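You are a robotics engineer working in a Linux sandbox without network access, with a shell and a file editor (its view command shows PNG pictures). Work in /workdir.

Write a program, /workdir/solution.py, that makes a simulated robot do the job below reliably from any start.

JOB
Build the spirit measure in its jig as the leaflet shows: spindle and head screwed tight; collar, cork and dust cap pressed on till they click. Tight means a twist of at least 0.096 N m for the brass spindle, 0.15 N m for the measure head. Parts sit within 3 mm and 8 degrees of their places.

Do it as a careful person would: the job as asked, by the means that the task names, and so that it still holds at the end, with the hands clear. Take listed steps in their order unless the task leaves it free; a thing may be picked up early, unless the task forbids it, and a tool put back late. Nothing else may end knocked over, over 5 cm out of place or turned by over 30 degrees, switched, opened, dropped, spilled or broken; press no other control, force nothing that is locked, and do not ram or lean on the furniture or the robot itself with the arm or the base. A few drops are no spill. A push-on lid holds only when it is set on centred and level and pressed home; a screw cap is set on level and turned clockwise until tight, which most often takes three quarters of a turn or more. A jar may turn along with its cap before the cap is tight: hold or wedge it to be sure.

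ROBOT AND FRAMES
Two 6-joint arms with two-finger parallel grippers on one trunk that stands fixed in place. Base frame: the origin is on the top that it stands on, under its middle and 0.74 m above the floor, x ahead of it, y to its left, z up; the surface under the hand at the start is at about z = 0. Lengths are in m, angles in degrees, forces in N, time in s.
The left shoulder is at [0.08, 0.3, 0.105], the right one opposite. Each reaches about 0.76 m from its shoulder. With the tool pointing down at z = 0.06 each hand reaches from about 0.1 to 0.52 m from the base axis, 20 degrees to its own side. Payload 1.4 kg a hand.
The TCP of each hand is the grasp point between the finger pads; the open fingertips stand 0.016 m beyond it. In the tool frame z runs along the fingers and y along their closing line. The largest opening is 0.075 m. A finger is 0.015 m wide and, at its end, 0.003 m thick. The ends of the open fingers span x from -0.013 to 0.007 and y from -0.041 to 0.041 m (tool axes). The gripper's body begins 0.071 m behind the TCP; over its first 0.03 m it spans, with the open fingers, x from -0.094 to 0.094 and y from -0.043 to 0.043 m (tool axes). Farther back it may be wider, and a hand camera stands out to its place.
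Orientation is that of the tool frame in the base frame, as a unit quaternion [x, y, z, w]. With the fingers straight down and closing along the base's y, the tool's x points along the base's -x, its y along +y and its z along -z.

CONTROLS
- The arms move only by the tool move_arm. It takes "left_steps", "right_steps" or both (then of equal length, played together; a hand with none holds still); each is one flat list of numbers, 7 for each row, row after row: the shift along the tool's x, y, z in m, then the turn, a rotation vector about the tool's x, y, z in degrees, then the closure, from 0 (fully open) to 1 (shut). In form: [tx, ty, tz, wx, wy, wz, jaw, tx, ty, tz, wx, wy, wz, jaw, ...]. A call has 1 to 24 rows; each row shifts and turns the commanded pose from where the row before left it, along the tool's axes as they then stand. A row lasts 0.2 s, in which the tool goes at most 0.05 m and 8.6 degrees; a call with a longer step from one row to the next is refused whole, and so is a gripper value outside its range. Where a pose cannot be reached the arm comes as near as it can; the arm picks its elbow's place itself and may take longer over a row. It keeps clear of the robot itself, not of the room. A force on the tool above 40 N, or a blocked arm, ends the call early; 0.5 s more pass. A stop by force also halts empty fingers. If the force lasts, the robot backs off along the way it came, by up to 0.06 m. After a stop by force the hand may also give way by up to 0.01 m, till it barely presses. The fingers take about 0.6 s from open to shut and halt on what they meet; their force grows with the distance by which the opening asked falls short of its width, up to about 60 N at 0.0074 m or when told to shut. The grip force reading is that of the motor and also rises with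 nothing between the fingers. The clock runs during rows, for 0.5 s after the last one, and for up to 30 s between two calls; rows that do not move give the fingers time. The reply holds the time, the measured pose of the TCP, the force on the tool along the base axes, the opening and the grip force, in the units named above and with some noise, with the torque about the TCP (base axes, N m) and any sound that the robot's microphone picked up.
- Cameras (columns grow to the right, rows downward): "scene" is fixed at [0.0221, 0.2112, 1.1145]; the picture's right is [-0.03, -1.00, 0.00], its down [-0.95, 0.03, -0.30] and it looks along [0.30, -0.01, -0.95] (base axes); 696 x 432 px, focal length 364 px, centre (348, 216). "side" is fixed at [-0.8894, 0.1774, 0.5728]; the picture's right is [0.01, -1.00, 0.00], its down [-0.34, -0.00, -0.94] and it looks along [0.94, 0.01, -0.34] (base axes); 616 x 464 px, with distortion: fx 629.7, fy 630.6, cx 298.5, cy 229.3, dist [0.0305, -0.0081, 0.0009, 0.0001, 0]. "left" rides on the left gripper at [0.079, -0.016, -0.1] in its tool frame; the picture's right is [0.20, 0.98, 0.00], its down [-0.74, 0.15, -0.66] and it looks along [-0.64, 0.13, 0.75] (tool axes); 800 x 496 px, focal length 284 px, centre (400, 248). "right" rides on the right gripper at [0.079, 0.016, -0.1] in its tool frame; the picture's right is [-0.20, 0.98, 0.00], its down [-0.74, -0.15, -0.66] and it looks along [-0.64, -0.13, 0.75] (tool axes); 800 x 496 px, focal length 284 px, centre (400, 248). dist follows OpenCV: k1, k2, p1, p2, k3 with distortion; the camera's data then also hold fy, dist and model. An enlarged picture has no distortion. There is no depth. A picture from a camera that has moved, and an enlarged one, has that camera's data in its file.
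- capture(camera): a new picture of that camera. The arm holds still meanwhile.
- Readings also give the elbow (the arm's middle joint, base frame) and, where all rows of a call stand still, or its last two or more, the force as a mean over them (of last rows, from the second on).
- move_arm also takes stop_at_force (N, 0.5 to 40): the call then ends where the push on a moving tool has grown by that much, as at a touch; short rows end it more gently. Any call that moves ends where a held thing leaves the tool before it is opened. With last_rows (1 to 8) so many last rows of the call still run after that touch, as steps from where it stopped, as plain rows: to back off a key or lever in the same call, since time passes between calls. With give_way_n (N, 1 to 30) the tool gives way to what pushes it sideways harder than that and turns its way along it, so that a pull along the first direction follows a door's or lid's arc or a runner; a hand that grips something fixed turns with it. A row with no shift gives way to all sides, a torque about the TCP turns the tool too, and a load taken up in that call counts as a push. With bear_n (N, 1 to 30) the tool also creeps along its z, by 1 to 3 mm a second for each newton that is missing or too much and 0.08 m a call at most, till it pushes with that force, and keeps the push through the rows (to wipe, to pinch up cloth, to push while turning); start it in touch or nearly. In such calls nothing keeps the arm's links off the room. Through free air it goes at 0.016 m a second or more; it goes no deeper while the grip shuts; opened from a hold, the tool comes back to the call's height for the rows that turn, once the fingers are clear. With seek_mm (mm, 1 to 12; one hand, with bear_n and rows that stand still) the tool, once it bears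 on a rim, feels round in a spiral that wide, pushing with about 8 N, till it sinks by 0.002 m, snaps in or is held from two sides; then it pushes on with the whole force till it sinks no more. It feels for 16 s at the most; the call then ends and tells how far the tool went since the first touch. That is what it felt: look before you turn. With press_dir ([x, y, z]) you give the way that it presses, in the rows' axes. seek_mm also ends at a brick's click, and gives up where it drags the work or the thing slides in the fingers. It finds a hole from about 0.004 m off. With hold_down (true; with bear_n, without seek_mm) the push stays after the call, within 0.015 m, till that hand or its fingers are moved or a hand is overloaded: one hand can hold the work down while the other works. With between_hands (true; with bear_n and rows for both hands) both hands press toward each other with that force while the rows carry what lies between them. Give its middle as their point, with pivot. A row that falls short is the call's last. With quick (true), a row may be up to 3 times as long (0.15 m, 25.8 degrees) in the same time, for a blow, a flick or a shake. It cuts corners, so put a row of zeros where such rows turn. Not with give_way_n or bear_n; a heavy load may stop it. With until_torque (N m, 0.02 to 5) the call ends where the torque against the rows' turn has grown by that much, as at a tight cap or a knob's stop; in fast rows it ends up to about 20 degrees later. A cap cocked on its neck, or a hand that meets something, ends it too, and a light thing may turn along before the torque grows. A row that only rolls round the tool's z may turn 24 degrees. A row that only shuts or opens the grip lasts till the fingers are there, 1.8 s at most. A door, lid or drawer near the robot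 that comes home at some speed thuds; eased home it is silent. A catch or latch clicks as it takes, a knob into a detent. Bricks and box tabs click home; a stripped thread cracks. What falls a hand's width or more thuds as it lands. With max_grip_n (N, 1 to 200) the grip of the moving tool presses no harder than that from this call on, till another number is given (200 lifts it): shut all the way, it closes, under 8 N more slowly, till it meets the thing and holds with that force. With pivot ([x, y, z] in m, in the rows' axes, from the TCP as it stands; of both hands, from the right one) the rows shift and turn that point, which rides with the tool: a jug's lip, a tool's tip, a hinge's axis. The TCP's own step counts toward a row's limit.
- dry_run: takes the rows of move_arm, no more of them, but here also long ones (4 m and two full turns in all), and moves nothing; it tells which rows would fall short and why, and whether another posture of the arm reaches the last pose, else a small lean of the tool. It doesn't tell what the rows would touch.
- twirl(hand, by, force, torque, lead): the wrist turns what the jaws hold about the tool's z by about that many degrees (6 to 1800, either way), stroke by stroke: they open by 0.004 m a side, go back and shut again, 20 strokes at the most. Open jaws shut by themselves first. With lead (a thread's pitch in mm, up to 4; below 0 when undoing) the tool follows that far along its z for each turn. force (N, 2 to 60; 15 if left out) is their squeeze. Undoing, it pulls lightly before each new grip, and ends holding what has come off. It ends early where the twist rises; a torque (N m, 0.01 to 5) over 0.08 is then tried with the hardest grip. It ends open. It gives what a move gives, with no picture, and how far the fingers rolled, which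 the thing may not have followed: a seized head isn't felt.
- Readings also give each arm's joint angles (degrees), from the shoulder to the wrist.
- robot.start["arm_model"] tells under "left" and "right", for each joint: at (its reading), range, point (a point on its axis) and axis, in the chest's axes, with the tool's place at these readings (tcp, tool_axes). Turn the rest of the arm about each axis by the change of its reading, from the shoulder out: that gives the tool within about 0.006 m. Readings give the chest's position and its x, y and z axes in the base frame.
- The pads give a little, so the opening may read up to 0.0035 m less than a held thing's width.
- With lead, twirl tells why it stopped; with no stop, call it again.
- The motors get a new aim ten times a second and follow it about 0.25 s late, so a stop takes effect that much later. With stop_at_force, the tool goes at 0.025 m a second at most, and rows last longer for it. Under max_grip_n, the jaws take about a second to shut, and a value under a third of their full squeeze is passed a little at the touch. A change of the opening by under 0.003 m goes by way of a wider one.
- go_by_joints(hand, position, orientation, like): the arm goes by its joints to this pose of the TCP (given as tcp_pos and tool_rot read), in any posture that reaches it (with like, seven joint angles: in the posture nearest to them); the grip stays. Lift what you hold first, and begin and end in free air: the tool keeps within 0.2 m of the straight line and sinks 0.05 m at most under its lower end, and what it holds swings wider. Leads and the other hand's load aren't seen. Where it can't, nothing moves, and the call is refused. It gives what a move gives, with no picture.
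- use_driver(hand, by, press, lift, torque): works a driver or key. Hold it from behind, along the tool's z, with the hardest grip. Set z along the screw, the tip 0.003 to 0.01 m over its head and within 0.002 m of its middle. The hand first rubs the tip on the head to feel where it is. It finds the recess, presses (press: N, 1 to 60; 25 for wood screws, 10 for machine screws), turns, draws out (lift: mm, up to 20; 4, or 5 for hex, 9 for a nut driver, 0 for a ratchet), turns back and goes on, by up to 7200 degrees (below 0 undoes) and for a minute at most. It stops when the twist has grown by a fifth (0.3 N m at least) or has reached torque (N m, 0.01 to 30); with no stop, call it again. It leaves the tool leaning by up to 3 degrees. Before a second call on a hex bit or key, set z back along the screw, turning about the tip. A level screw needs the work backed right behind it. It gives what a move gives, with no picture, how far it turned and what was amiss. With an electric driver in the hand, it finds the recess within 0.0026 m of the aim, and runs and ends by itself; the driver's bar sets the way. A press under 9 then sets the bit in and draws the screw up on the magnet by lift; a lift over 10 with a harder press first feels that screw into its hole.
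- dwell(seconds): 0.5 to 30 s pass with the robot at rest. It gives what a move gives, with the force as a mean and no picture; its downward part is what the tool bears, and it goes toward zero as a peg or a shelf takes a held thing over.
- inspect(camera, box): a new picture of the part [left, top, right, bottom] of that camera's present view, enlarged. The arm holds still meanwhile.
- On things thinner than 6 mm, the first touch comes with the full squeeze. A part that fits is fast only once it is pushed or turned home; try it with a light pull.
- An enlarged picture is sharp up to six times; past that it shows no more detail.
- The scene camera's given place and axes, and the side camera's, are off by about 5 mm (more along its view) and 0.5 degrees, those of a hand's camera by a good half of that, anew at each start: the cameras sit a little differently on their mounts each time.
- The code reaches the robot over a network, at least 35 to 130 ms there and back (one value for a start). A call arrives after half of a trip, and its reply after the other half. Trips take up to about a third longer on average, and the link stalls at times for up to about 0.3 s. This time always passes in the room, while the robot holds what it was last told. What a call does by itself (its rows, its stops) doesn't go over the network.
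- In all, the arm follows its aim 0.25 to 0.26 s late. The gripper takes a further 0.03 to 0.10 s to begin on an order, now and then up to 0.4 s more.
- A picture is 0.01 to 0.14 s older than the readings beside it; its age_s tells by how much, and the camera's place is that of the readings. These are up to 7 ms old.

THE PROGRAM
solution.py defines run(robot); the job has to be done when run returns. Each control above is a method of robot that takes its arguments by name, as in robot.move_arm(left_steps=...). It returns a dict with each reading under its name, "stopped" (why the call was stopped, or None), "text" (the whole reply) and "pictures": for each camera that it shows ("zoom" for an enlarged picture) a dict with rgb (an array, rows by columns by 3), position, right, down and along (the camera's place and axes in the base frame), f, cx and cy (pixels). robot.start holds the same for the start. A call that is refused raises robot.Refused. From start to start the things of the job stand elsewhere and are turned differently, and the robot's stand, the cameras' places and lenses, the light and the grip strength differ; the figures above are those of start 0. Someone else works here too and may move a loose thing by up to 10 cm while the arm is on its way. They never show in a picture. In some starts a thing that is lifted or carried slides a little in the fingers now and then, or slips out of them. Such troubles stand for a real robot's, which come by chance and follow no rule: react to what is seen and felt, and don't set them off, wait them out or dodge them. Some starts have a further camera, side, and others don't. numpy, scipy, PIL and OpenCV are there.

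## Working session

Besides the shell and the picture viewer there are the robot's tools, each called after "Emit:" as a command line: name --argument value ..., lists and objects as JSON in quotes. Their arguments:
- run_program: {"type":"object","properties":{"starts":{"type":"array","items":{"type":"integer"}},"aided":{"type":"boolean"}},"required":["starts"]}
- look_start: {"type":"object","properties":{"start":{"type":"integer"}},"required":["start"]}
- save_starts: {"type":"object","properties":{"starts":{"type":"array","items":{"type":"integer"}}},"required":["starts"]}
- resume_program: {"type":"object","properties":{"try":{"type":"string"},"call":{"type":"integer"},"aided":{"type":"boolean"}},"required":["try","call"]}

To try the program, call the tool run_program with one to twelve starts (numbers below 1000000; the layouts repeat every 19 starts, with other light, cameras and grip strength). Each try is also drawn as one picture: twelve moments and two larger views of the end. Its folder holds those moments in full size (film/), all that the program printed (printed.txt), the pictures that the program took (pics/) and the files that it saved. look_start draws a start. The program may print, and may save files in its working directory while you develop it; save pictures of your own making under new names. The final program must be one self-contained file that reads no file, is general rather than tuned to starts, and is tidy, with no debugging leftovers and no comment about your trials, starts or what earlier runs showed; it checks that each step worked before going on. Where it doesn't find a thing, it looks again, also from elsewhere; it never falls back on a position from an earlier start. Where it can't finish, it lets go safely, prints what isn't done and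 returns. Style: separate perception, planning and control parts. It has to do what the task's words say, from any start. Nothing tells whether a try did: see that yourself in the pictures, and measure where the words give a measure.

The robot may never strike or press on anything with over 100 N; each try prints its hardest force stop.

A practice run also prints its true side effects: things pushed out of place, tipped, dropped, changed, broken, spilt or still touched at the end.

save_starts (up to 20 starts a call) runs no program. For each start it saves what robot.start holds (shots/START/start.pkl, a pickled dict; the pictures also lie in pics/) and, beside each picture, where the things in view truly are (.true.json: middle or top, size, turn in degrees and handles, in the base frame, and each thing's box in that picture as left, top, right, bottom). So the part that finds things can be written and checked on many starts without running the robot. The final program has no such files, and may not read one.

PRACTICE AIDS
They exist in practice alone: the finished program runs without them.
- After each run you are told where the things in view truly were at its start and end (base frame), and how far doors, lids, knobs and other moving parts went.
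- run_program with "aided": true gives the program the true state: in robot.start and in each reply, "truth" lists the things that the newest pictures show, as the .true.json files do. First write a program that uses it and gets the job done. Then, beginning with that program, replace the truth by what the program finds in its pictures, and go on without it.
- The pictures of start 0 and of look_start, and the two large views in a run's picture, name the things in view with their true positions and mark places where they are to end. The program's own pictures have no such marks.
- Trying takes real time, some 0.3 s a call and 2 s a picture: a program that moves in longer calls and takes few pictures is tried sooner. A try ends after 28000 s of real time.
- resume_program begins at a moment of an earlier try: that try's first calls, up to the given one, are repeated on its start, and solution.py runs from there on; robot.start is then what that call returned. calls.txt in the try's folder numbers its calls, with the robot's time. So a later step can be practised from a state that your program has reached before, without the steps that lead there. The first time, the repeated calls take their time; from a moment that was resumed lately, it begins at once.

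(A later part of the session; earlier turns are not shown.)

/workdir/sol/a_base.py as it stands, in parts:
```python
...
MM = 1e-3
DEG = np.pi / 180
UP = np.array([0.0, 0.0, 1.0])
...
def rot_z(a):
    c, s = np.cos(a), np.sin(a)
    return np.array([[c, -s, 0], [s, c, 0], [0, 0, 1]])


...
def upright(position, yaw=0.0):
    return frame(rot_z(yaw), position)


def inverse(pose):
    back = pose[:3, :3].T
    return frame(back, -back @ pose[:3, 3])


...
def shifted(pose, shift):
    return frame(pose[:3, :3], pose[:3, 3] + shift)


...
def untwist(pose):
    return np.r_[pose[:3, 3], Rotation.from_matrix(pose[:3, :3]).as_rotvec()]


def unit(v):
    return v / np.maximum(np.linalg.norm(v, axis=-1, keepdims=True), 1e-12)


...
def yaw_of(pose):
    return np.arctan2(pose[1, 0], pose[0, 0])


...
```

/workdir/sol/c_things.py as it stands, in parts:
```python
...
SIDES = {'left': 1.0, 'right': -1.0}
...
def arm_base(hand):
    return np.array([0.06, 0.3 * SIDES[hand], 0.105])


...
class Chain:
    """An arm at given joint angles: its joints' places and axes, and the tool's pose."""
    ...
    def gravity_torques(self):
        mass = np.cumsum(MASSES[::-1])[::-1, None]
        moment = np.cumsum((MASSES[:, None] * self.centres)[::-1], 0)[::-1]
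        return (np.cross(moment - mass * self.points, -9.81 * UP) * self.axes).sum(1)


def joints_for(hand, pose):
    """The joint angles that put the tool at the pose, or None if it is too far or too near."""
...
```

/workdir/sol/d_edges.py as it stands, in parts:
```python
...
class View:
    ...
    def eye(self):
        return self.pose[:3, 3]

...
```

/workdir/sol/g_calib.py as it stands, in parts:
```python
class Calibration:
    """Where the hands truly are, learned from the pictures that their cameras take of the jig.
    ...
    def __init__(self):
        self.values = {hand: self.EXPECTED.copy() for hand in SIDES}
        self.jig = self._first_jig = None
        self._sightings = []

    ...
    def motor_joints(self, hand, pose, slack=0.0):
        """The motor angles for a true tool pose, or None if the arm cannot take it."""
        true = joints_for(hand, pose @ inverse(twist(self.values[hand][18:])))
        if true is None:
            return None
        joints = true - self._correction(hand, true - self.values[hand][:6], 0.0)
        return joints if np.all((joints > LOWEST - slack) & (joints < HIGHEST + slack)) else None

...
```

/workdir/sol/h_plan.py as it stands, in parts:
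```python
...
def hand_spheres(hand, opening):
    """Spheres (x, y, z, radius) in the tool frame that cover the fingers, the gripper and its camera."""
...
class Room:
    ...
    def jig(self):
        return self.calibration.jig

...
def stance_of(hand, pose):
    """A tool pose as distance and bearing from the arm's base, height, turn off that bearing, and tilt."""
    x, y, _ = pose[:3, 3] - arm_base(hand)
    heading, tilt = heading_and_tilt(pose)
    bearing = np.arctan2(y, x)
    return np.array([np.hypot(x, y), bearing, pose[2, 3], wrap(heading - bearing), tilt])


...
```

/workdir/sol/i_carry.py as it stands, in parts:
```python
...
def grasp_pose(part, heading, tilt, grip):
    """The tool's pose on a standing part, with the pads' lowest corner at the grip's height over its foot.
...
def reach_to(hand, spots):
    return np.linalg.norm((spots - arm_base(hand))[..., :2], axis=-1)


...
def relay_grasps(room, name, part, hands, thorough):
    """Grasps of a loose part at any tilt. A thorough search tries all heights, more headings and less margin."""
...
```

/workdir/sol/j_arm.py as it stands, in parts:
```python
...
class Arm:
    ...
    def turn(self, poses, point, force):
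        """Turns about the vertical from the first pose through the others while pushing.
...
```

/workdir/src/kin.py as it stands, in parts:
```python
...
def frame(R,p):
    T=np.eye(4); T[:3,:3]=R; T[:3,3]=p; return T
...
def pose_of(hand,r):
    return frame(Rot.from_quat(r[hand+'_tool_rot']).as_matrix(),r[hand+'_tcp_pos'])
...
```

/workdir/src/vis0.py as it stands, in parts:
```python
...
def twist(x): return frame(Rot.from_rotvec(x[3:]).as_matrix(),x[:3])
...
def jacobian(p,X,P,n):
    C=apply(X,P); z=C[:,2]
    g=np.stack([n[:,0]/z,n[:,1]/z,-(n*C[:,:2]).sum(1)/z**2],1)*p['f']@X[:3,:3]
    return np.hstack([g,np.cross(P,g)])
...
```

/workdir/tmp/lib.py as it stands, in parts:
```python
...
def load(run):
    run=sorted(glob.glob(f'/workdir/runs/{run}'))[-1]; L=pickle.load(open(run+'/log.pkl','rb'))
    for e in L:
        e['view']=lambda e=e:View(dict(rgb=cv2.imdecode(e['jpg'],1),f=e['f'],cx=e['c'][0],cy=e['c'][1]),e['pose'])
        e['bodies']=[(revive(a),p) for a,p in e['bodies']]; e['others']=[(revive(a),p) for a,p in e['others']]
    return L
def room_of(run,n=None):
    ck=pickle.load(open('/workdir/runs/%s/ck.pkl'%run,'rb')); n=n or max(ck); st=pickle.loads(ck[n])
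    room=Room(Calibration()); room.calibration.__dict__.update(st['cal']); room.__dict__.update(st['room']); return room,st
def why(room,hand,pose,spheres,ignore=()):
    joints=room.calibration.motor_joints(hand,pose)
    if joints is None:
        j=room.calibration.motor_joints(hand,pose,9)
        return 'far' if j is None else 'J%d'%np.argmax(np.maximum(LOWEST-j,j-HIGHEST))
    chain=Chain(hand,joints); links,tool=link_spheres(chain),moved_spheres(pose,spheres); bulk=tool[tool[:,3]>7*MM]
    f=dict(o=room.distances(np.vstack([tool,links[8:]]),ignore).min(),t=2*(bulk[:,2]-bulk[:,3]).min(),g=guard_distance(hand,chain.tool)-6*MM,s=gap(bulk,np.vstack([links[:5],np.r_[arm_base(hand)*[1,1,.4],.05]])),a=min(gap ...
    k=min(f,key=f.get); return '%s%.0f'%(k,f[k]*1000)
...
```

```bash
cd /workdir && cat tmp/lib.py | tail -50; grep -n checkpoint runs/023_start72/notes.txt | tail -5; grep -E '^ *[0-9]+ (left|right) [0-9]' runs/023_start72/notes.txt; cat tmp/stress.py
```

```text
import glob,pickle,json,sys,time
for _f in sorted(glob.glob('/workdir/sol/[a-y]_*.py')): exec(compile(open(_f).read(),_f,'exec'))
np.set_printoptions(precision=2,suppress=True,linewidth=200)
def sheet(ims,cols,path='/workdir/tmp/a.png'):
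    H=max(i.shape[0] for i in ims); W=max(i.shape[1] for i in ims); g=np.zeros((-(-len(ims)//cols)*H,cols*W,3),np.uint8)
    for k,i in enumerate(ims): g[k//cols*H:k//cols*H+i.shape[0],k%cols*W:k%cols*W+i.shape[1]]=i
    cv2.imwrite(path,g[...,::-1])
def draw(view,bodies,others=(),text='',flip=False,k=1):
    im=view.rgb.clip(0,255).astype(np.uint8).copy()
    if k!=1: im=cv2.resize(im,None,fx=k,fy=k,interpolation=cv2.INTER_CUBIC if k>1 else cv2.INTER_AREA)
    for j,(s,p) in enumerate(bodies):
        o=Outline(view,s,p,[b for b in list(bodies)+list(others) if b[0] is not s])
        for q in view.pixels(apply(p,o.points))*k-.5: cv2.circle(im,tuple(int(v*16) for v in q),12,[(0,255,255),(255,0,255),(255,255,0)][j%3],-1,cv2.LINE_AA,4)
    if flip: im=im[::-1,::-1].copy()
    cv2.putText(im,text,(3,14),0,.5,(255,255,0)); return im
def revive(d):
    if isinstance(d,str): return SHAPES[d]
    if d[0]=='Group': return Group([(revive(a),p) for a,p in d[1]])
    return globals()[d[0]](*d[1:])
def load(run):
    run=sorted(glob.glob(f'/workdir/runs/{run}'))[-1]; L=pickle.load(open(run+'/log.pkl','rb'))
    for e in L:
        e['view']=lambda e=e:View(dict(rgb=cv2.imdecode(e['jpg'],1),f=e['f'],cx=e['c'][0],cy=e['c'][1]),e['pose'])
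        e['bodies']=[(revive(a),p) for a,p in e['bodies']]; e['others']=[(revive(a),p) for a,p in e['others']]
    return L
def room_of(run,n=None):
    ck=pickle.load(open('/workdir/runs/%s/ck.pkl'%run,'rb')); n=n or max(ck); st=pickle.loads(ck[n])
    room=Room(Calibration()); room.calibration.__dict__.update(st['cal']); room.__dict__.update(st['room']); return room,st
def why(room,hand,pose,spheres,ignore=()):
    joints=room.calibration.motor_joints(hand,pose)
    if joints is None:
        j=room.calibration.motor_joints(hand,pose,9)
        return 'far' if j is None else 'J%d'%np.argmax(np.maximum(LOWEST-j,j-HIGHEST))
    chain=Chain(hand,joints); links,tool=link_spheres(chain),moved_spheres(pose,spheres); bulk=tool[tool[:,3]>7*MM]
    f=dict(o=room.distances(np.vstack([tool,links[8:]]),ignore).min(),t=2*(bulk[:,2]-bulk[:,3]).min(),g=guard_distance(hand,chain.tool)-6*MM,s=gap(bulk,np.vstack([links[:5],np.r_[arm_base(hand)*[1,1,.4],.05]])),a=min(gap(np.vstack([bulk,links]),o)-.02 for n,o in room.arms.items() if n!=hand))
    k=min(f,key=f.get); return '%s%.0f'%(k,f[k]*1000)
def table(room,name,hand,tilts,grip=None,up=0):
    part=room.loose[name]; grip=grip or STEPS[name].grip
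    for tilt in tilts:
        out=[why(room,hand,shifted(grasp_pose(part,stance_of(hand,part)[1]+turn*DEG,tilt*DEG,grip*MM),UP*up),hand_spheres(hand,wide_opening(SHAPES[name].width_above(grip*MM))),(name,)) for turn in range(-90,91,15)]
        print(hand,'%3d'%tilt,' '.join('%5s'%o for o in out),len(grasps(room,hand,name,part,tilt*DEG,grip*MM)))
240:  543 checkpoint red seal call 319
268:  580 checkpoint sight tube call 346
298:  619 checkpoint green seal call 375
373:  690 checkpoint measure head call 427
404:  775 checkpoint trouble call 461
   58 right 8 [ 0.91 -0.46 -0.42 -3.08  1.46 -1.75  0.    0.04  0.06  0.12  0.38 -0.   -0.09 -0.    0.   -0.01 -0.1  -0.07] [ 0.29  0.49 -0.18] [-0.14 -0.25 -0.04] [461.75  16.67] [15.27 13.71  0.  ]
  102 left 8 [ 0.6   0.1  -0.17 -0.9  -1.16 -2.23  0.    0.01  0.03  0.14  0.34 -0.   -0.09  0.    0.   -0.04 -0.05 -0.07] [-0.25 -0.03 -0.05] [-0.21 -0.39 -0.  ] [458.91  20.7 ] [12.43 17.74  0.  ]
exec(open('/workdir/tmp/lib.py').read())
LAY=pickle.load(open('/workdir/tmp/layouts.pkl','rb')); F=pickle.load(open('/workdir/tmp/fixtures.pkl','rb'))
def make(seed,permute=True):
    rng=np.random.default_rng(seed); k=seed%19; L=LAY[k]; j,l=F[k]
    room=Room(Calibration()); off=np.r_[rng.normal(0,.008,2),0]
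    room.calibration.set_rough_jig(shifted(j,off)); room.leaflet=shifted(l,off)
    for h in SIDES: room.calibration.values[h][:6]=rng.normal(0,[1.5,.7,.7,1.7,1.7,2])*DEG
    t=L['seal rest']; room.rest=upright(np.array(t['centre'])*[1,1,0]+off,t['yaw']*DEG)
    names=[n for n in STEPS if n not in SEALS and n!='push bar']; order=rng.permutation(names) if permute else names
    where=dict(zip(names,order))
    for n in STEPS:
        t=L[where.get(n,n)]; room.loose[n]=upright(np.array(t['centre'])*[1,1,0]+off+np.r_[rng.normal(0,.003,2),REST_HEIGHT*(n in SEALS)],t['yaw']*DEG)
    for h in SIDES:
        room.arms[h]=np.array([[9,9,9,0.]])
    for h in SIDES:
        p=parking_pose(room,h); tool=moved_spheres(p,hand_spheres(h,.075))
        room.arms[h]=np.vstack([tool[tool[:,3]>7*MM],link_spheres(Chain(h,room.calibration.motor_joints(h,p,9)))])
    return room
if __name__=='__main__' and len(sys.argv)>2:
  for seed in range(int(sys.argv[1]),int(sys.argv[2])):
    room=make(seed,len(sys.argv)<4); t0=time.time(); words=[]
    for name in STEPS:
        try:
            take,put=plan_transfer(room,name,list(SIDES))
            if put and (take.tilt<0 or take.tilt>50*DEG): words.append('%s r%.0f'%(name.split()[1],take.tilt/DEG))
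            if not put and take.tilt>25*DEG: words.append('%s d%.0f'%(name.split()[1],take.tilt/DEG))
        except Failure: words.append('FAIL %s %s'%(name,room.loose[name][:2,3].round(3)))
        del room.loose[name]; room.built[name]=upright(UP*STEPS[name].seat*MM)
    if words: print(seed,seed%19,'%.0fs'%(time.time()-t0),words,flush=True)
```

```bash
cd /workdir && cat > tmp/t1.py <<'E'
exec(open('/workdir/tmp/lib.py').read())
room,st=room_of('023_start72',461)
name='measure head'; part=room.loose[name]; print(part[:3,3], reach_to('right',part[:3,3]), room.jig[:3,3])
for up in (0,.02,.035):
  print('up',up)
  for tilt in (58,63,67,70,73,76):
    out=[]
    for grip in np.arange(27.5,60,4):
        out.append(why(room,'right',shifted(grasp_pose(part,stance_of('right',part)[1],tilt*DEG,grip*MM),UP*up),hand_spheres('right',.03),(name,)))
    print(tilt,out)
for b in (0,3,6,9,12,15,20):
    p=shifted(part,-unit((part[:3,3]-arm_base('right'))*[1,1,0])*b*MM)
    print(b,[(round(g.tilt/DEG),round(g.grip*1000,1),(room.calibration.motor_joints('right',g.pose)/DEG).round(0)[1:4].tolist()) for g in relay_grasps(room,name,p,['right'],True)[:4]])
import pickle
LAY=pickle.load(open('/workdir/tmp/layouts.pkl','rb'))
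for k in range(19):
    r=sorted([(min(reach_to(h,np.array(t['centre'])) for h in SIDES),n) for n,t in LAY[k].items()],reverse=True)[:3]
    print(k,[(round(float(a),3),n) for a,n in r])
E
python tmp/t1.py
```

```text
[ 0.8  -0.15 -0.  ] 0.7516663264901543 [0.46 0.02 0.  ]
up 0
58 ['far', 'far', 'far', 'far', 'far', 'far', 'far', 'far', 'far']
63 ['far', 'far', 'far', 'far', 'far', 'far', 'far', 'far', 'far']
67 ['far', 'far', 'far', 'far', 'far', 'far', 'far', 'far', 'far']
70 ['t-42', 't-34', 't-26', 'J2', 'J2', 'J2', 'J2', 'J2', 'far']
73 ['t-56', 't-48', 't-40', 't-32', 't-24', 't-16', 't-8', 't-0', 't8']
76 ['t-70', 't-62', 't-54', 't-46', 't-38', 't-30', 't-22', 't-14', 't-6']
up 0.02
58 ['far', 'far', 'far', 'far', 'far', 'far', 'far', 'far', 'far']
63 ['far', 'far', 'far', 'far', 'far', 'far', 'far', 'far', 'far']
67 ['far', 'far', 'far', 'far', 'far', 'far', 'far', 'far', 'far']
70 ['J2', 'J2', 'J2', 'far', 'far', 'far', 'far', 'far', 'far']
73 ['t-16', 't-8', 't-0', 't8', 't16', 't24', 't32', 't40', 't48']
76 ['t-30', 't-22', 't-14', 't-6', 't2', 't10', 't18', 't26', 't34']
up 0.035
58 ['far', 'far', 'far', 'far', 'far', 'far', 'far', 'far', 'far']
63 ['far', 'far', 'far', 'far', 'far', 'far', 'far', 'far', 'far']
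67 ['far', 'far', 'far', 'far', 'far', 'far', 'far', 'far', 'far']
70 ['far', 'far', 'far', 'far', 'far', 'far', 'far', 'far', 'far']
73 ['t14', 't22', 't30', 't38', 't46', 't54', 't62', 'J2', 'J2']
76 ['t-0', 't8', 't16', 't24', 't32', 't40', 't48', 't56', 't64']
0 []
3 [(70, np.float64(55.5), [74.0, 26.0, 13.0]), (70, np.float64(51.5), [74.0, 28.0, 12.0])]
6 [(70, np.float64(55.5), [72.0, 31.0, 10.0]), (70, np.float64(51.5), [72.0, 32.0, 9.0])]
9 [(70, np.float64(55.5), [70.0, 35.0, 8.0]), (70, np.float64(51.5), [70.0, 36.0, 7.0])]
12 [(70, np.float64(55.5), [68.0, 38.0, 7.0]), (67, np.float64(51.5), [73.0, 27.0, 16.0]), (67, np.float64(47.5), [73.0, 28.0, 15.0]), (70, np.float64(51.5), [68.0, 39.0, 6.0])]
15 [(70, np.float64(55.5), [66.0, 41.0, 5.0]), (67, np.float64(51.5), [71.0, 32.0, 14.0]), (67, np.float64(55.5), [71.0, 31.0, 15.0]), (67, np.float64(47.5), [70.0, 33.0, 13.0])]
20 [(67, np.float64(51.5), [67.0, 38.0, 11.0]), (67, np.float64(47.5), [68.0, 38.0, 10.0]), (70, np.float64(55.5), [64.0, 46.0, 3.0]), (67, np.float64(55.5), [67.0, 37.0, 12.0])]
0 [(0.682, 'leaflet'), (0.659, 'chrome housing'), (0.613, 'return spring')]
1 [(0.611, 'leaflet'), (0.485, 'measure head'), (0.453, 'copper collar')]
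2 [(0.672, 'leaflet'), (0.581, 'sight tube'), (0.545, 'dust cap')]
3 [(0.602, 'leaflet'), (0.458, 'tapered cork'), (0.433, 'return spring')]
4 [(0.603, 'leaflet'), (0.458, 'push bar'), (0.39, 'copper collar')]
5 [(0.501, 'leaflet'), (0.394, 'dust cap'), (0.388, 'push bar')]
6 [(0.665, 'leaflet'), (0.514, 'measure head'), (0.488, 'dust cap')]
7 [(0.58, 'dust cap'), (0.523, 'leaflet'), (0.487, 'tapered cork')]
8 [(0.575, 'leaflet'), (0.455, 'push bar'), (0.418, 'return spring')]
9 [(0.457, 'leaflet'), (0.442, 'copper collar'), (0.425, 'sight tube')]
10 [(0.614, 'leaflet'), (0.433, 'brass spindle'), (0.404, 'sight tube')]
11 [(0.617, 'leaflet'), (0.575, 'chrome housing'), (0.522, 'dust cap')]
12 [(0.599, 'leaflet'), (0.487, 'sight tube'), (0.442, 'push bar')]
13 [(0.567, 'leaflet'), (0.435, 'red seal'), (0.412, 'seal rest')]
14 [(0.679, 'brass spindle'), (0.62, 'leaflet'), (0.592, 'green seal')]
15 [(0.734, 'measure head'), (0.67, 'copper collar'), (0.625, 'dust cap')]
16 [(0.449, 'chrome housing'), (0.441, 'green seal'), (0.412, 'seal rest')]
17 [(0.652, 'chrome housing'), (0.625, 'leaflet'), (0.561, 'return spring')]
18 [(0.54, 'leaflet'), (0.503, 'return spring'), (0.486, 'chrome housing')]
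```

```bash
cd /workdir && cat > tmp/t1.py <<'E'
exec(open('/workdir/tmp/lib.py').read())
np.set_printoptions(precision=4)
room,st=room_of('023_start72',461)
LAY=pickle.load(open('/workdir/tmp/layouts.pkl','rb'))
for n,p in room.loose.items(): print(n,p[:3,3],LAY[15][n]['centre'])
print(room.jig[:3,3])
s=pickle.load(open('shots/15/start.pkl','rb'))
for j in s['arm_model']['right']['joints'] if isinstance(s['arm_model']['right'],dict) and 'joints' in s['arm_model']['right'] else [s['arm_model']['right']]: print(j)
D=pickle.load(open('runs/023_start72/data.pkl','rb'))
np.set_printoptions(precision=1)
for d in D:
    if d[0]=='call' and 690<d[1]<780: print(round(d[1]),d[2],d[3]/DEG,d[4]/DEG,Chain(d[2],d[4]).tool[:3,3]*1000,Chain(d[2],d[3]).tool[:3,3]*1000)
E
python tmp/t1.py; grep 'true ' runs/023_start72/notes.txt | awk '{print}' | head -4; sed -n 50,60p runs/023_start72/notes.txt | cut -c1-200; tail -30 runs/023_start72/calls.txt | cut -c1-220
```

```text
measure head [ 0.7965 -0.1497 -0.0002] [0.78, -0.159, 0.031]
copper collar [ 0.6763 -0.0183 -0.0004] [0.67, -0.024, 0.006]
tapered cork [ 0.3497  0.0991 -0.0001] [0.342, 0.095, 0.014]
dust cap [ 0.6597  0.1109 -0.0001] [0.654, 0.107, 0.007]
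[0.4589 0.0207 0.    ]
{'at': [0.51, 25.19, 0.0, 73.89, 80.97, 89.03, 1.08], 'range': [[-148.0, 173.0], [-88.0, 118.0], [0.0, 0.0], [2.0, 175.0], [-88.0, 88.0], [2.0, 178.0], [-118.0, 118.0]], 'point': [[0.06, -0.3, -0.0409], [0.08, -0.2998, 0.0], [0.08, -0.2998, 0.0], [0.1924, -0.2988, 0.2389], [0.4438, -0.2965, 0.2595], [0.4832, -0.2962, 0.1855], [0.4437, -0.296, 0.1502]], 'axis': [[0.0, 0.0, 1.0], [-0.009, 1.0, 0.0], [0.0, 0.0, 0.0], [-0.009, 1.0, 0.0], [-0.009, 1.0, 0.0], [-1.0, -0.009, 0.0008], [-0.001, 0.0169, -0.9999]], 'slides': [False, False, False, False, False, False, False], 'tcp': [0.3995, -0.2933, 0.0193], 'tool_axes': [[-1.0, 0.0098, 0.0012], [0.0098, 0.9998, 0.0168], [-0.001, 0.0169, -0.9999]]}
700 left [-25.3  -6.1 108.9  78.1   1.3   2.3] [-25.7  -5.4 108.9  77.9   1.5   2.6] [236.8 212.2 129.7] [236.6 214.1 132.1]
707 right [10.1 57.1 50.5  4.7 -1.4  1.7] [-20.   26.7  83.9  26.8  -1.    0.8] [ 549.2 -473.9  104.1] [ 747.2 -172.3   99.3]
711 right [10.1 57.1 50.5  4.7 -1.4  1.7] [10.2 57.3 51.3  3.9 -1.7  0.9] [ 746.5 -170.6   93.8] [ 747.2 -172.3   99.3]
724 right [10.  69.3 26.8 16.2 -1.3  1.8] [10.  72.1 25.3 18.2 -1.1  1.8] [ 767.8 -170.6   70.7] [ 770.6 -170.   100. ]
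737 right [10.2 57.9 48.7  5.7 -1.4  1.8] [10.5 55.6 51.6  3.5 -1.3  1.8] [ 746.1 -167.8  112.8] [ 749.  -170.5  100.8]
747 right [ 9.9 59.9 45.9  6.5 -1.4  1.8] [ 9.9 60.6 46.2  7.1 -1.5  1.8] [ 752.2 -173.7   83.6] [ 754.3 -172.8   96.2]
761 right [10.2 68.5 28.3 15.5 -1.4  1.8] [10.2 70.6 25.9 17.5 -1.4  1.8] [ 768.5 -167.4   86.5] [ 769.2 -166.6  100.6]
774 right [10.1 58.  48.6  5.8 -1.4  1.8] [10.1 56.2 50.4  4.  -1.5  1.7] [ 748.9 -171.8  114.2] [ 749.5 -171.8  101.2]
778 right [10.  56.  49.6  4.7 -1.4  1.9] [10.  55.9 51.3  3.9 -1.5  1.8] [ 747.  -172.6  110.5] [ 749.2 -172.5  119.4]
  142    true push bar [0.02, 0.069] yaw 180.00 tilt 0 [0.45, 0.015]
  192    true return spring [0.034, 0.052] yaw 22.00 tilt 0 [0.45, 0.014]
  249    true chrome housing [0.052, 0.073] yaw -58.00 tilt 0 [0.451, 0.016]
  308    true brass spindle [0.066, 0.119] yaw 142.00 tilt 0 [0.45, 0.015]
[32]   142 seat push bar 0.64 [-0.07  0.45 20.12] [-0.13 -0.5 ]
  142    true push bar [0.02, 0.069] yaw 180.00 tilt 0 [0.45, 0.015]
  142 ===== return spring
  142 checkpoint return spring call 106
  142 grasp left 20.00 -66.31 
[33]   158 seen: spring 0.47/4, spindle 0.50/6, collar 0.65/8 
[34]   158 locate return spring 0.76 [-0.51  0.69  0.24] z 0.29
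[35]   158 locate return spring 0.70 [-0.06 -0.3   0.04] z 0.34
  158 reach [  4.27   2.12 -63.14]
[36]   163 locate return spring 0.77 [0.12 0.68 1.4 ] z 1.74
  163 reach [-1.56 -0.23  1.98]
442 738.1 s go_by_joints
443 738.4 s capture
444 739.0 s inspect
445 739.3 s inspect
446 746.6 s move_arm
447 747.5 s go_by_joints
448 747.6 s capture
449 748.3 s inspect
450 748.6 s inspect
451 760.6 s move_arm
452 761.5 s go_by_joints
453 761.6 s capture
454 762.3 s inspect
455 762.6 s inspect
456 774.1 s move_arm
457 775.0 s go_by_joints
458 775.1 s capture
459 775.7 s inspect
460 776.1 s inspect
461 776.4 s capture
462 777.7 s move_arm
463 789.1 s move_arm
464 790.5 s go_by_joints
465 790.6 s capture
466 791.3 s inspect
467 791.6 s inspect
468 803.2 s move_arm
469 804.0 s go_by_joints
470 804.2 s capture
471 804.8 s inspect
```

```bash
cd /workdir && cat > tmp/t1.py <<'E'
import glob,re,numpy as np
np.set_printoptions(precision=1,suppress=True,linewidth=200)
for f in sorted(glob.glob('runs/02[0-3]_*/notes.txt')):
    t=open(f).read()
    cal=re.findall(r'^ *\d+ (left|right) \d+ \[(.*?)\] \[(.*?)\] \[(.*?)\] \[(.*?)\] \[(.*?)\]',t,re.M|re.S)
    tr=re.findall(r'true (?:brass spindle) \[0\.0[6].*? \[([-\d.]+), ([-\d.]+)\]',t)
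    if not cal or not tr: continue
    j=np.array(cal[-1][4].split(),float); T=np.array(tr[-1],float)*1000
    print(f[5:17],T,j-T,{c[0][0]:np.array(c[1].split(),float)[:6] for c in cal})
E
python tmp/t1.py
```

```text
020_start38/ [400. 166.] [ 0.4 -2.1] {'r': array([-0.9,  0.5, -0.3,  2. , -0.1, -3.2]), 'l': array([-1.8, -0.4,  0.1, -1.1, -2.6,  2. ])}
020_start40/ [ 400. -166.] [-12.7  -7.8] {'l': array([ 0.4, -0.2, -0.2,  1.4,  0.2, -0.4]), 'r': array([-0.7,  0.3,  0.2,  3.1,  2. ,  0.7])}
020_start43/ [ 265. -250.] [-9.8 -4.6] {'l': array([ 2.2, -0.1, -0. ,  1.5,  3.1, -1.1]), 'r': array([-1. , -1.1,  2.2, -0.1, -0.3,  0. ])}
020_start45/ [ 400. -167.] [-6.1  6.8] {'l': array([1.2, 0.3, 0.3, 3.4, 0.3, 1.6]), 'r': array([ 0.7, -0.3,  0.1,  1.1,  0.1,  2.4])}
020_start49/ [400. 166.] [ 5.4 11.5] {'r': array([ 0.7, -0.4, -0.3, -5. , -0.2, -0.2]), 'l': array([ 2.5,  0. , -0.4, -0.2,  1.4,  2.1])}
020_start50/ [ 399. -166.] [3.3 8.5] {'l': array([ 0.7, -0.5,  0.2,  1.6,  2.2,  2.4]), 'r': array([-0.3,  0.1, -0.4, -0.4, -2.8,  3.3])}
021_start38/ [400. 166.] [ 0.3 -2.6] {'r': array([-0.9,  0.3, -0.1,  1.9, -0.1, -3.2]), 'l': array([-1.9, -0.3, -0. , -1. , -2.5,  2. ])}
021_start39/ [ 365. -202.] [2.2 5.2] {'l': array([ 1.7,  0. ,  0.3,  2.6,  1.6, -1.1]), 'r': array([ 2.1, -0.4, -0.2, -1.5,  1.8, -1.3])}
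021_start41/ [ 315. -150.] [-0.8 -5.1] {'l': array([-0.2, -0.6, -0.1, -2.2,  0.7, -0.8]), 'r': array([-1.3, -0.3,  0.1,  1.1,  0.3,  0.9])}
021_start43/ [ 265. -249.] [-7.6 -4.6] {'l': array([ 2.2, -0.1,  0.1,  1.4,  3.1, -1.2]), 'r': array([-0.8, -0.7,  0.7,  0.9, -0.3, -0.2])}
021_start44/ [ 400. -167.] [-1.7 -3.9] {'l': array([-1.1, -1. , -0.3, -2.7, -1.9,  3.9]), 'r': array([-0.3, -0.6,  0.3,  0.1,  1.7,  3. ])}
021_start46/ [ 315. -150.] [3.5 6.4] {'l': array([ 0.4, -0.2, -0.2,  1. , -1.8,  1.1]), 'r': array([ 0.6,  0. , -0.4, -1.4, -1.4,  0.8])}
021_start48/ [ 315. -149.] [-0.2 -3.5] {'l': array([-1.2, -0.7, -0.1, -1.6, -1.1, -0.5]), 'r': array([-1.4, -0.2, -0. ,  0.2, -1.6, -1.9])}
021_start51/ [ 315. -150.] [ 4.2 -2.5] {'l': array([-0.1, -0.7, -0.2, -1.7, -1. , -1.5]), 'r': array([ 0.4, -0.1, -0.2, -1.1,  1.1, -2.6])}
021_start52/ [400. 166.] [12.  -3.2] {'r': array([-1. , -0.7,  0.1, -0.9, -1.8,  2.7]), 'l': array([-1.4,  0. , -0.8, -3. , -2.6, -0.2])}
021_start53/ [449.  15.] [8.9 6.1] {'r': array([ 2. , -0.2, -0.6, -3. ,  1.5, -1.5]), 'l': array([ 0.5, -0.3, -0. , -0.9, -1.1, -2.2])}
023_start54/ [315. 249.] [12.5 -6.5] {'r': array([-0.8,  0.2, -0. ,  2. , -0.1,  1.3]), 'l': array([-2.2, -0.6, -0.4, -3.3, -0.9, -0.3])}
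023_start55/ [399. 166.] [-2.2 -2.2] {'r': array([ 0.7, -0.1, -0.1,  1.7,  1.8, -1. ]), 'l': array([-1. ,  0.1, -0.1,  0.5, -1.9, -3.1])}
023_start56/ [329.  96.] [10.3 -1.1] {'r': array([ 0.5, -0.1, -0.6, -2.2,  0.1, -1.8]), 'l': array([-0.4,  0.1, -0.7, -2.1, -1. , -0.5])}
023_start57/ [399. 166.] [ 1.4 -5.2] {'r': array([-0.5,  0.3,  0.1,  2. , -0. , -3.1]), 'l': array([-2.2, -0.2, -0.1, -1. , -2.5,  1.9])}
023_start60/ [ 315. -150.] [-1.2 -6.2] {'l': array([-0.3, -0.5, -0.3, -2.2,  0.4, -0.8]), 'r': array([-1.4, -0.3,  0.2,  1. ,  0.3,  1. ])}
023_start61/ [315. -50.] [-0.5  0.2] {'l': array([ 1.2,  0.1, -0.1,  0.3,  1.5, -0.9]), 'r': array([-0.8, -0.2,  0.1,  0.8, -0.5,  4.4])}
023_start62/ [ 265. -250.] [-7.2 -3.9] {'l': array([ 1.3, -0.1, -0. ,  1.3,  3. , -1.1]), 'r': array([-1.2, -0.6,  0.6,  0.9, -0.3, -0.3])}
023_start71/ [399. 166.] [12.8 -3.4] {'r': array([-0.7, -0.4,  0.1, -0.8, -1.9,  2.7]), 'l': array([-1.5, -0.1, -0.7, -3. , -2.6, -0.4])}
023_start72/ [450.  15.] [8.9 5.7] {'r': array([ 0.9, -0.5, -0.4, -3.1,  1.5, -1.8]), 'l': array([ 0.6,  0.1, -0.2, -0.9, -1.2, -2.2])}
```

```bash
cd /workdir && cat > tmp/calx.py <<'E'
exec(open('/workdir/tmp/lib.py').read())
import re
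from scipy.optimize import least_squares
RUNS=[]
for f in sorted(glob.glob('runs/02[0-3]_*/notes.txt')):
    t=open(f).read()
    tr=re.findall(r'true (?:brass spindle) \[0\.0[6].*? \[([-\d.]+), ([-\d.]+)\]',t)
    if not tr: continue
    try: D=pickle.load(open(f.replace('notes.txt','data.pkl'),'rb'))
    except Exception: continue
    S=[d for d in D if d[0]=='sighting']
    RUNS.append((f[5:16],np.array(tr[-1],float),S))
E0,S0=Calibration.EXPECTED,Calibration.SPREAD
def tool_of(hand,j,s,v,model,e):
    ch0=Chain(hand,j); corr=v[:6]+v[6:12]*ch0.gravity_torques()+v[12:18]*s
    ch=Chain(hand,j+corr); T=ch.tool@twist(v[18:24])
    if model=='base': T=shifted(T,e)
    if model=='tcp':   # wrist offsets turn the hand about the TCP
        c2=corr.copy(); c2[3:]-=v[3:6]; T=frame(T[:3,:3],(Chain(hand,j+c2).tool@twist(v[18:24]))[:3,3])
    if model=='tool': T=T@frame(None,e)
    if model=='links': T=shifted(T,sum(unit(ch.points[k+1]-ch.points[k])*e[k-1] for k in (1,2,3)))
    return T,ch
def fit(hand,S,true,model,free=False):
    S=[s for s in S if s[1]==hand]
    if len(S)<6: return None
    yaw0=yaw_of(S[0][6]); W=[]
    for _,_,j,s,seen,cov,_ in S:
        ch=Chain(hand,j); placed=ch.tool@seen; J=ch.jacobian(placed[:3,3]); turn=np.kron(np.eye(2),rot_z(yaw0))
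        C=2*turn@cov@turn.T+J*Calibration.JOINT_NOISE**2@J.T+np.diag(np.repeat([.15*MM,.05*DEG],3)**2)
        W.append(np.linalg.cholesky(np.linalg.inv(C)).T@turn)
    def res(x):
        v=E0+x[:24]*S0; e=x[24:27]*10*MM; jig=upright([*(true+x[28:30]*(20*MM if free else .5*MM)),0],yaw0+x[27]*1.5*DEG)
        return np.concatenate([x]+[w@untwist(inverse(jig)@tool_of(hand,j,s,v,model,e)[0]@seen) for w,(_,_,j,s,seen,cov,_) in zip(W,S)])
    r=least_squares(res,np.zeros(30),loss='soft_l1',f_scale=3,max_nfev=12)
    return 2*r.cost,(E0+r.x[:24]*S0),r.x[24:27]*10,r.x[28:30]*20
if __name__=='__main__':
  np.set_printoptions(precision=1)
  seenl=set()
  for name,true,S in RUNS[::-1]:
    k=int(name[-2:])%19
    if k in seenl: continue
    seenl.add(k)
    for hand in SIDES:
        a=fit(hand,S,true,'plain',True)
        if a is None: continue
        out=[fit(hand,S,true,m) for m in ('plain','base','tcp','tool','links')]
        print(name,hand[0],'free %.0f'%a[0],a[3],'|',' '.join('%.0f'%o[0] for o in out),'| base',out[1][1][:6]/DEG,out[1][2],flush=True)
E
time python tmp/calx.py
```

```text
023_start72 l free 40 [7.7 4.6] | 50 40 25 49 40 | base [-0.  -0.1 -0.3 -0.6 -1.2 -2.2] [-5.5 -1.9 -1.5]
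023_start72 r free 21 [9.6 4.8] | 103 20 76 83 63 | base [ 1.4 -0.6 -1.  -2.5  1.5 -1.8] [-8.6 -5.2 -3.6]
023_start71 l free 46 [14.  -0.9] | 182 47 278 178 132 | base [-1.3 -0.  -0.3 -3.4 -2.6 -0.5] [-13.6   2.    1.7]
023_start71 r free 19 [5.6 3.3] | 38 19 50 31 26 | base [-0.7 -0.3  0.2 -0.9 -1.9  2.7] [-4.6 -4.2  1.2]
023_start62 l free 19 [-3.9 -3.9] | 23 19 92 22 19 | base [ 1.4  0.   0.1  1.2  3.  -1.1] [1.5 3.2 0.9]
023_start62 r free 17 [-7.8 -0.5] | 57 17 56 36 53 | base [-0.3 -0.5 -0.   1.5 -0.4  0.1] [ 7.6  0.7 -2.6]
023_start61 l free 58 [-0.3 -1.4] | 59 58 159 58 58 | base [ 0.7  0.1 -0.5  0.7  1.5 -1. ] [ 0.1  1.  -2.2]
023_start61 r free 34 [-2.4  2.9] | 34 34 64 33 34 | base [-0.5 -0.1  0.5  0.3 -0.5  4.6] [ 1.5 -2.2  2.3]
023_start60 l free 51 [ 7.6 -1.2] | 70 51 73 68 56 | base [-0.3 -0.3 -0.  -2.5  0.4 -0.8] [-5.4  2.9  1.9]
023_start60 r free 20 [-4.8 -0.5] | 37 21 24 33 30 | base [-0.1 -0.3  0.   1.2  0.3  1. ] [ 4.5  0.9 -0.9]
023_start57 l free 26 [4.7 4.1] | 38 26 172 35 32 | base [-0.9 -0.3  0.2 -1.3 -2.5  2.1] [-4.1 -2.4  1.4]
023_start57 r free 51 [-6.2 -2.7] | 69 52 69 62 49 | base [-0.3  0.2  0.   2.2  0.  -3.1] [ 4.9  3.7 -0.8]
023_start56 l free 22 [ 8.7 -2.2] | 96 22 109 82 69 | base [-0.8  0.  -0.6 -2.2 -1.  -0.3] [-8.1  3.   0.3]
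023_start56 r free 57 [11.8 -3.6] | 72 56 83 69 65 | base [ 0.4  0.1 -0.1 -2.7  0.1 -1.8] [-8.   0.3  3.4]
023_start55 l free 36 [-1.   0.5] | 38 35 115 37 36 | base [-0.5  0.1  0.5 -0.1 -1.9 -3.1] [ 0.9 -0.4  2.9]
023_start55 r free 18 [-3.7 -1. ] | 22 17 35 18 20 | base [ 0.2 -0.4 -0.2  1.8  1.8 -1. ] [ 3.1  2.1 -2. ]
023_start54 l free 13 [14.6  2.6] | 133 15 118 103 114 | base [-0.4 -0.6 -0.2 -3.5 -0.9 -0.5] [-14.3  -1.6   1.1]
023_start54 r free 19 [-6.4  3. ] | 20 18 61 18 18 | base [-0.6 -0.2 -0.4  2.5 -0.1  1.3] [ 3.7 -0.7 -3.5]
021_start51 l free 18 [ 3.3 -1.6] | 25 18 40 25 19 | base [-0.7 -0.6 -0.  -1.9 -1.  -1.5] [-2.6  2.3  1.2]
021_start51 r free 42 [ 4.5 -5.3] | 45 42 46 41 44 | base [ 0.2 -0.3 -0.1 -0.9  1.1 -2.9] [-3.7  3.8 -0.7]
021_start48 l free 30 [8.6 1.9] | 36 31 27 34 28 | base [-0.3 -0.8 -0.2 -1.4 -1.1 -0.5] [-5.2 -0.3 -1. ]
021_start48 r free 24 [-3.7  2.1] | 30 24 107 29 25 | base [-0.3 -0.3 -0.   0.2 -1.6 -2. ] [ 3.3 -1.3 -0.1]
021_start46 l free 42 [-2.3  3.6] | 57 42 27 52 45 | base [-0.3 -0.2 -0.3  1.1 -1.8  1.1] [ 2.2 -3.8 -0.9]
021_start46 r free 27 [5.6 2.3] | 69 26 106 46 61 | base [-0.3  0.  -1.1 -0.6 -1.4  0.6] [-5.7 -2.2 -3.5]
021_start44 l free 15 [3.8 2. ] | 15 13 80 13 12 | base [-1.3 -0.6  0.  -3.  -1.9  3.9] [-2.7 -0.1  3.3]
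021_start44 r free 11 [-2.5 -2.3] | 27 11 110 25 16 | base [ 0.  -0.6  0.7 -0.2  1.7  2.8] [2.6 1.9 1.5]
021_start39 l free 30 [-9. -1.] | 38 27 85 32 34 | base [ 1.1 -0.5 -0.2  3.2  1.7 -1.1] [ 6.3 -2.3 -4.8]
021_start39 r free 25 [ 4.9 -3.1] | 42 25 50 39 32 | base [ 0.7 -0.4  0.4 -2.1  1.8 -1.3] [-4.5  2.   2.3]
020_start50 l free 30 [-6.  -0.1] | 38 30 89 33 31 | base [ 1.2 -0.4  0.3  1.5  2.2  2.4] [ 3.9 -1.   1. ]
020_start50 r free 75 [5.  5.4] | 125 75 387 116 106 | base [-1.   0.2 -0.  -0.8 -2.8  3.5] [-5.4 -4.5  1.6]
020_start49 l free 27 [ 0.9 -0.4] | 28 27 97 28 26 | base [ 0.5  0.  -0.1 -0.5  1.4  2.1] [-0.9  0.4  1.2]
020_start49 r free 22 [16.8  4.2] | 99 23 114 64 59 | base [ 0.9 -0.2 -0.2 -5.2 -0.2 -0.2] [-12.9  -7.4   1.6]
020_start45 l free 44 [-8.7  4.7] | 83 44 92 62 59 | base [ 0.9 -0.   0.1  3.7  0.2  1.5] [ 7.5 -6.4 -2.5]
020_start45 r free 18 [-4.8  3.8] | 31 17 28 29 21 | base [-0.1 -0.2  1.1  0.   0.1  2.5] [ 4.  -2.3  5. ]
020_start40 l free 49 [-4.2 -2.2] | 49 47 53 29 40 | base [ 0.5  0.1  0.2  1.   0.3 -0.4] [1.7 1.5 3.3]
020_start40 r free 44 [-14.6  -2.8] | 196 45 251 194 146 | base [0.1 0.3 0.8 2.6 2.  0.8] [14.1  3.4  2.7]
real	2m24.681s
user	2m23.567s
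sys	0m0.037s
```

```bash
cd /workdir && cat > tmp/caly.py <<'E'
exec(open('/workdir/tmp/calx.py').read().split("if __name__")[0])
# linearised posterior per arm, with a free base shift, then compare priors
def lin(hand,S,true):
    S=[s for s in S if s[1]==hand]
    if len(S)<6: return None
    yaw0=yaw_of(S[0][6]); W=[]
    for _,_,j,s,seen,cov,_ in S:
        ch=Chain(hand,j); placed=ch.tool@seen; J=ch.jacobian(placed[:3,3]); turn=np.kron(np.eye(2),rot_z(yaw0))
        C=2*turn@cov@turn.T+J*Calibration.JOINT_NOISE**2@J.T+np.diag(np.repeat([.15*MM,.05*DEG],3)**2)
        W.append(np.linalg.cholesky(np.linalg.inv(C)).T@turn)
    def res(x):
        v=E0+x[:24]*S0; e=x[24:27]*20*MM; jig=upright([*(true+x[28:30]*.5*MM),0],yaw0+x[27]*.5*DEG)
        return np.concatenate([x]+[w@untwist(inverse(jig)@tool_of(hand,j,s,v,'base',e)[0]@seen) for w,(_,_,j,s,seen,cov,_) in zip(W,S)])
    r=least_squares(res,np.zeros(30),loss='soft_l1',f_scale=3,max_nfev=12)
    return r.x,np.linalg.inv(r.jac.T@r.jac)
out=[]; seenl=set()
for name,true,S in RUNS[::-1]:
    k=int(name[-2:])%19
    if k in seenl: continue
    seenl.add(k)
    for hand in SIDES:
        a=lin(hand,S,true)
        if a: out.append((name,hand,*a))
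pickle.dump(out,open('tmp/caly.pkl','wb'))
E
time python tmp/caly.py; cat > tmp/t1.py <<'E'
exec(open('/workdir/tmp/lib.py').read())
np.set_printoptions(precision=1)
out=pickle.load(open('tmp/caly.pkl','rb')); E0,S0=Calibration.EXPECTED,Calibration.SPREAD
for dist in (.2,.27,.34,.42):
  for bear in (0,-20,-40):
   for z in (.05,.12):
    R=[];Cs=[]
    for name,hand,x,C in out:
        j=joints_for(hand,pose_of(hand,[dist,bear*SIDES[hand]*DEG,z,0,0])); J=Chain(hand,j).jacobian()[:3]
        A=np.zeros((3,30)); A[:,:6]=J*S0[:6]; A[:,24:27]=np.eye(3)*.02
        R.append(A@x*1000*[1,SIDES[hand],1]); Cs.append(np.sqrt(np.diag(A@C@A.T))*1000)
    print(dist,bear,z,'mean',np.mean(R,0),'std',np.std(R,0),'meas',np.mean(Cs,0))
print(np.std([x[:6]*S0[:6]/DEG for _,_,x,_ in out],0), np.mean([np.sqrt(np.diag(C))[:6]*S0[:6]/DEG for _,_,x,C in out],0))
np.set_printoptions(precision=2)
print(np.mean([(E0+x[:24]*S0)[:18]/DEG for _,_,x,_ in out],0))
print(np.mean([(E0+x[:24]*S0)[18:]*np.repeat([1000,1/DEG],3) for _,_,x,_ in out],0))
E
python tmp/t1.py
```

```text
0.2 0 0.05 mean [0.2 0.5 0.8] std [3.3 2.1 0.9] meas [3.7 1.4 1.6]
0.2 0 0.12 mean [-0.   0.5  0.8] std [3.  2.1 0.9] meas [3.2 1.4 1.6]
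0.2 -20 0.05 mean [ 0.3 -0.1  0.8] std [3.2 3.4 0.9] meas [3.2 1.6 1.6]
0.2 -20 0.12 mean [ 0.1 -0.1  0.8] std [3.  3.3 0.9] meas [2.8 1.4 1.6]
0.2 -40 0.05 mean [ 0.2 -0.7  0.8] std [3.4 6.  0.9] meas [2.7 2.2 1.6]
0.2 -40 0.12 mean [ 0.  -0.6  0.8] std [3.4 5.8 0.9] meas [2.3 1.8 1.6]
0.27 0 0.05 mean [0.2 0.5 1. ] std [3.3 1.5 1. ] meas [3.7 1.1 1.7]
0.27 0 0.12 mean [-0.   0.5  1. ] std [3.  1.5 1. ] meas [3.2 1.1 1.7]
0.27 -20 0.05 mean [ 0.4 -0.1  1. ] std [3.  3.3 1. ] meas [3.1 1.3 1.7]
0.27 -20 0.12 mean [ 0.1 -0.   1. ] std [2.8 3.2 1. ] meas [2.6 1.1 1.7]
0.27 -40 0.05 mean [ 0.3 -0.7  1. ] std [3.1 6.1 1. ] meas [2.5 1.9 1.7]
0.27 -40 0.12 mean [ 0.1 -0.5  1. ] std [3.  5.9 1. ] meas [2.1 1.5 1.7]
0.34 0 0.05 mean [0.2 0.6 1.3] std [3.2 1.1 1.2] meas [3.5 1.2 1.9]
0.34 0 0.12 mean [-0.   0.6  1.3] std [3.  1.1 1.2] meas [3.2 1.2 1.9]
0.34 -20 0.05 mean [ 0.4 -0.   1.3] std [2.7 3.4 1.2] meas [2.8 1.2 1.9]
0.34 -20 0.12 mean [0.1 0.1 1.3] std [2.5 3.3 1.2] meas [2.4 1.1 1.9]
0.34 -40 0.05 mean [ 0.3 -0.7  1.3] std [2.8 6.1 1.2] meas [2.3 1.6 1.9]
0.34 -40 0.12 mean [ 0.1 -0.5  1.3] std [2.8 6.  1.2] meas [2.  1.3 1.9]
0.42 0 0.05 mean [0.2 0.6 1.6] std [3.1 1.3 1.5] meas [3.2 1.6 2.1]
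0.42 0 0.12 mean [-0.   0.6  1.6] std [3.  1.3 1.5] meas [3.3 1.6 2.1]
0.42 -20 0.05 mean [0.4 0.  1.6] std [2.4 3.6 1.5] meas [2.4 1.4 2.1]
0.42 -20 0.12 mean [0.2 0.1 1.6] std [2.4 3.5 1.5] meas [2.4 1.4 2.1]
0.42 -40 0.05 mean [ 0.4 -0.6  1.6] std [2.6 6.3 1.5] meas [2.  1.4 2.1]
0.42 -40 0.12 mean [ 0.2 -0.4  1.6] std [2.7 6.  1.5] meas [2.  1.3 2.1]
[0.7 0.3 0.5 2.1 1.5 2. ] [0.5 0.3 0.8 0.7 0.1 0.3]
[-0.01 -0.21 -0.   -0.34 -0.1   0.17  0.    0.04  0.06  0.28  0.18  0.   -0.07 -0.   -0.   -0.06 -0.05 -0.06]
[-0.11  0.05 -0.09  0.01 -0.34 -0.  ]
real	0m20.457s
user	0m20.414s
sys	0m0.083s
```

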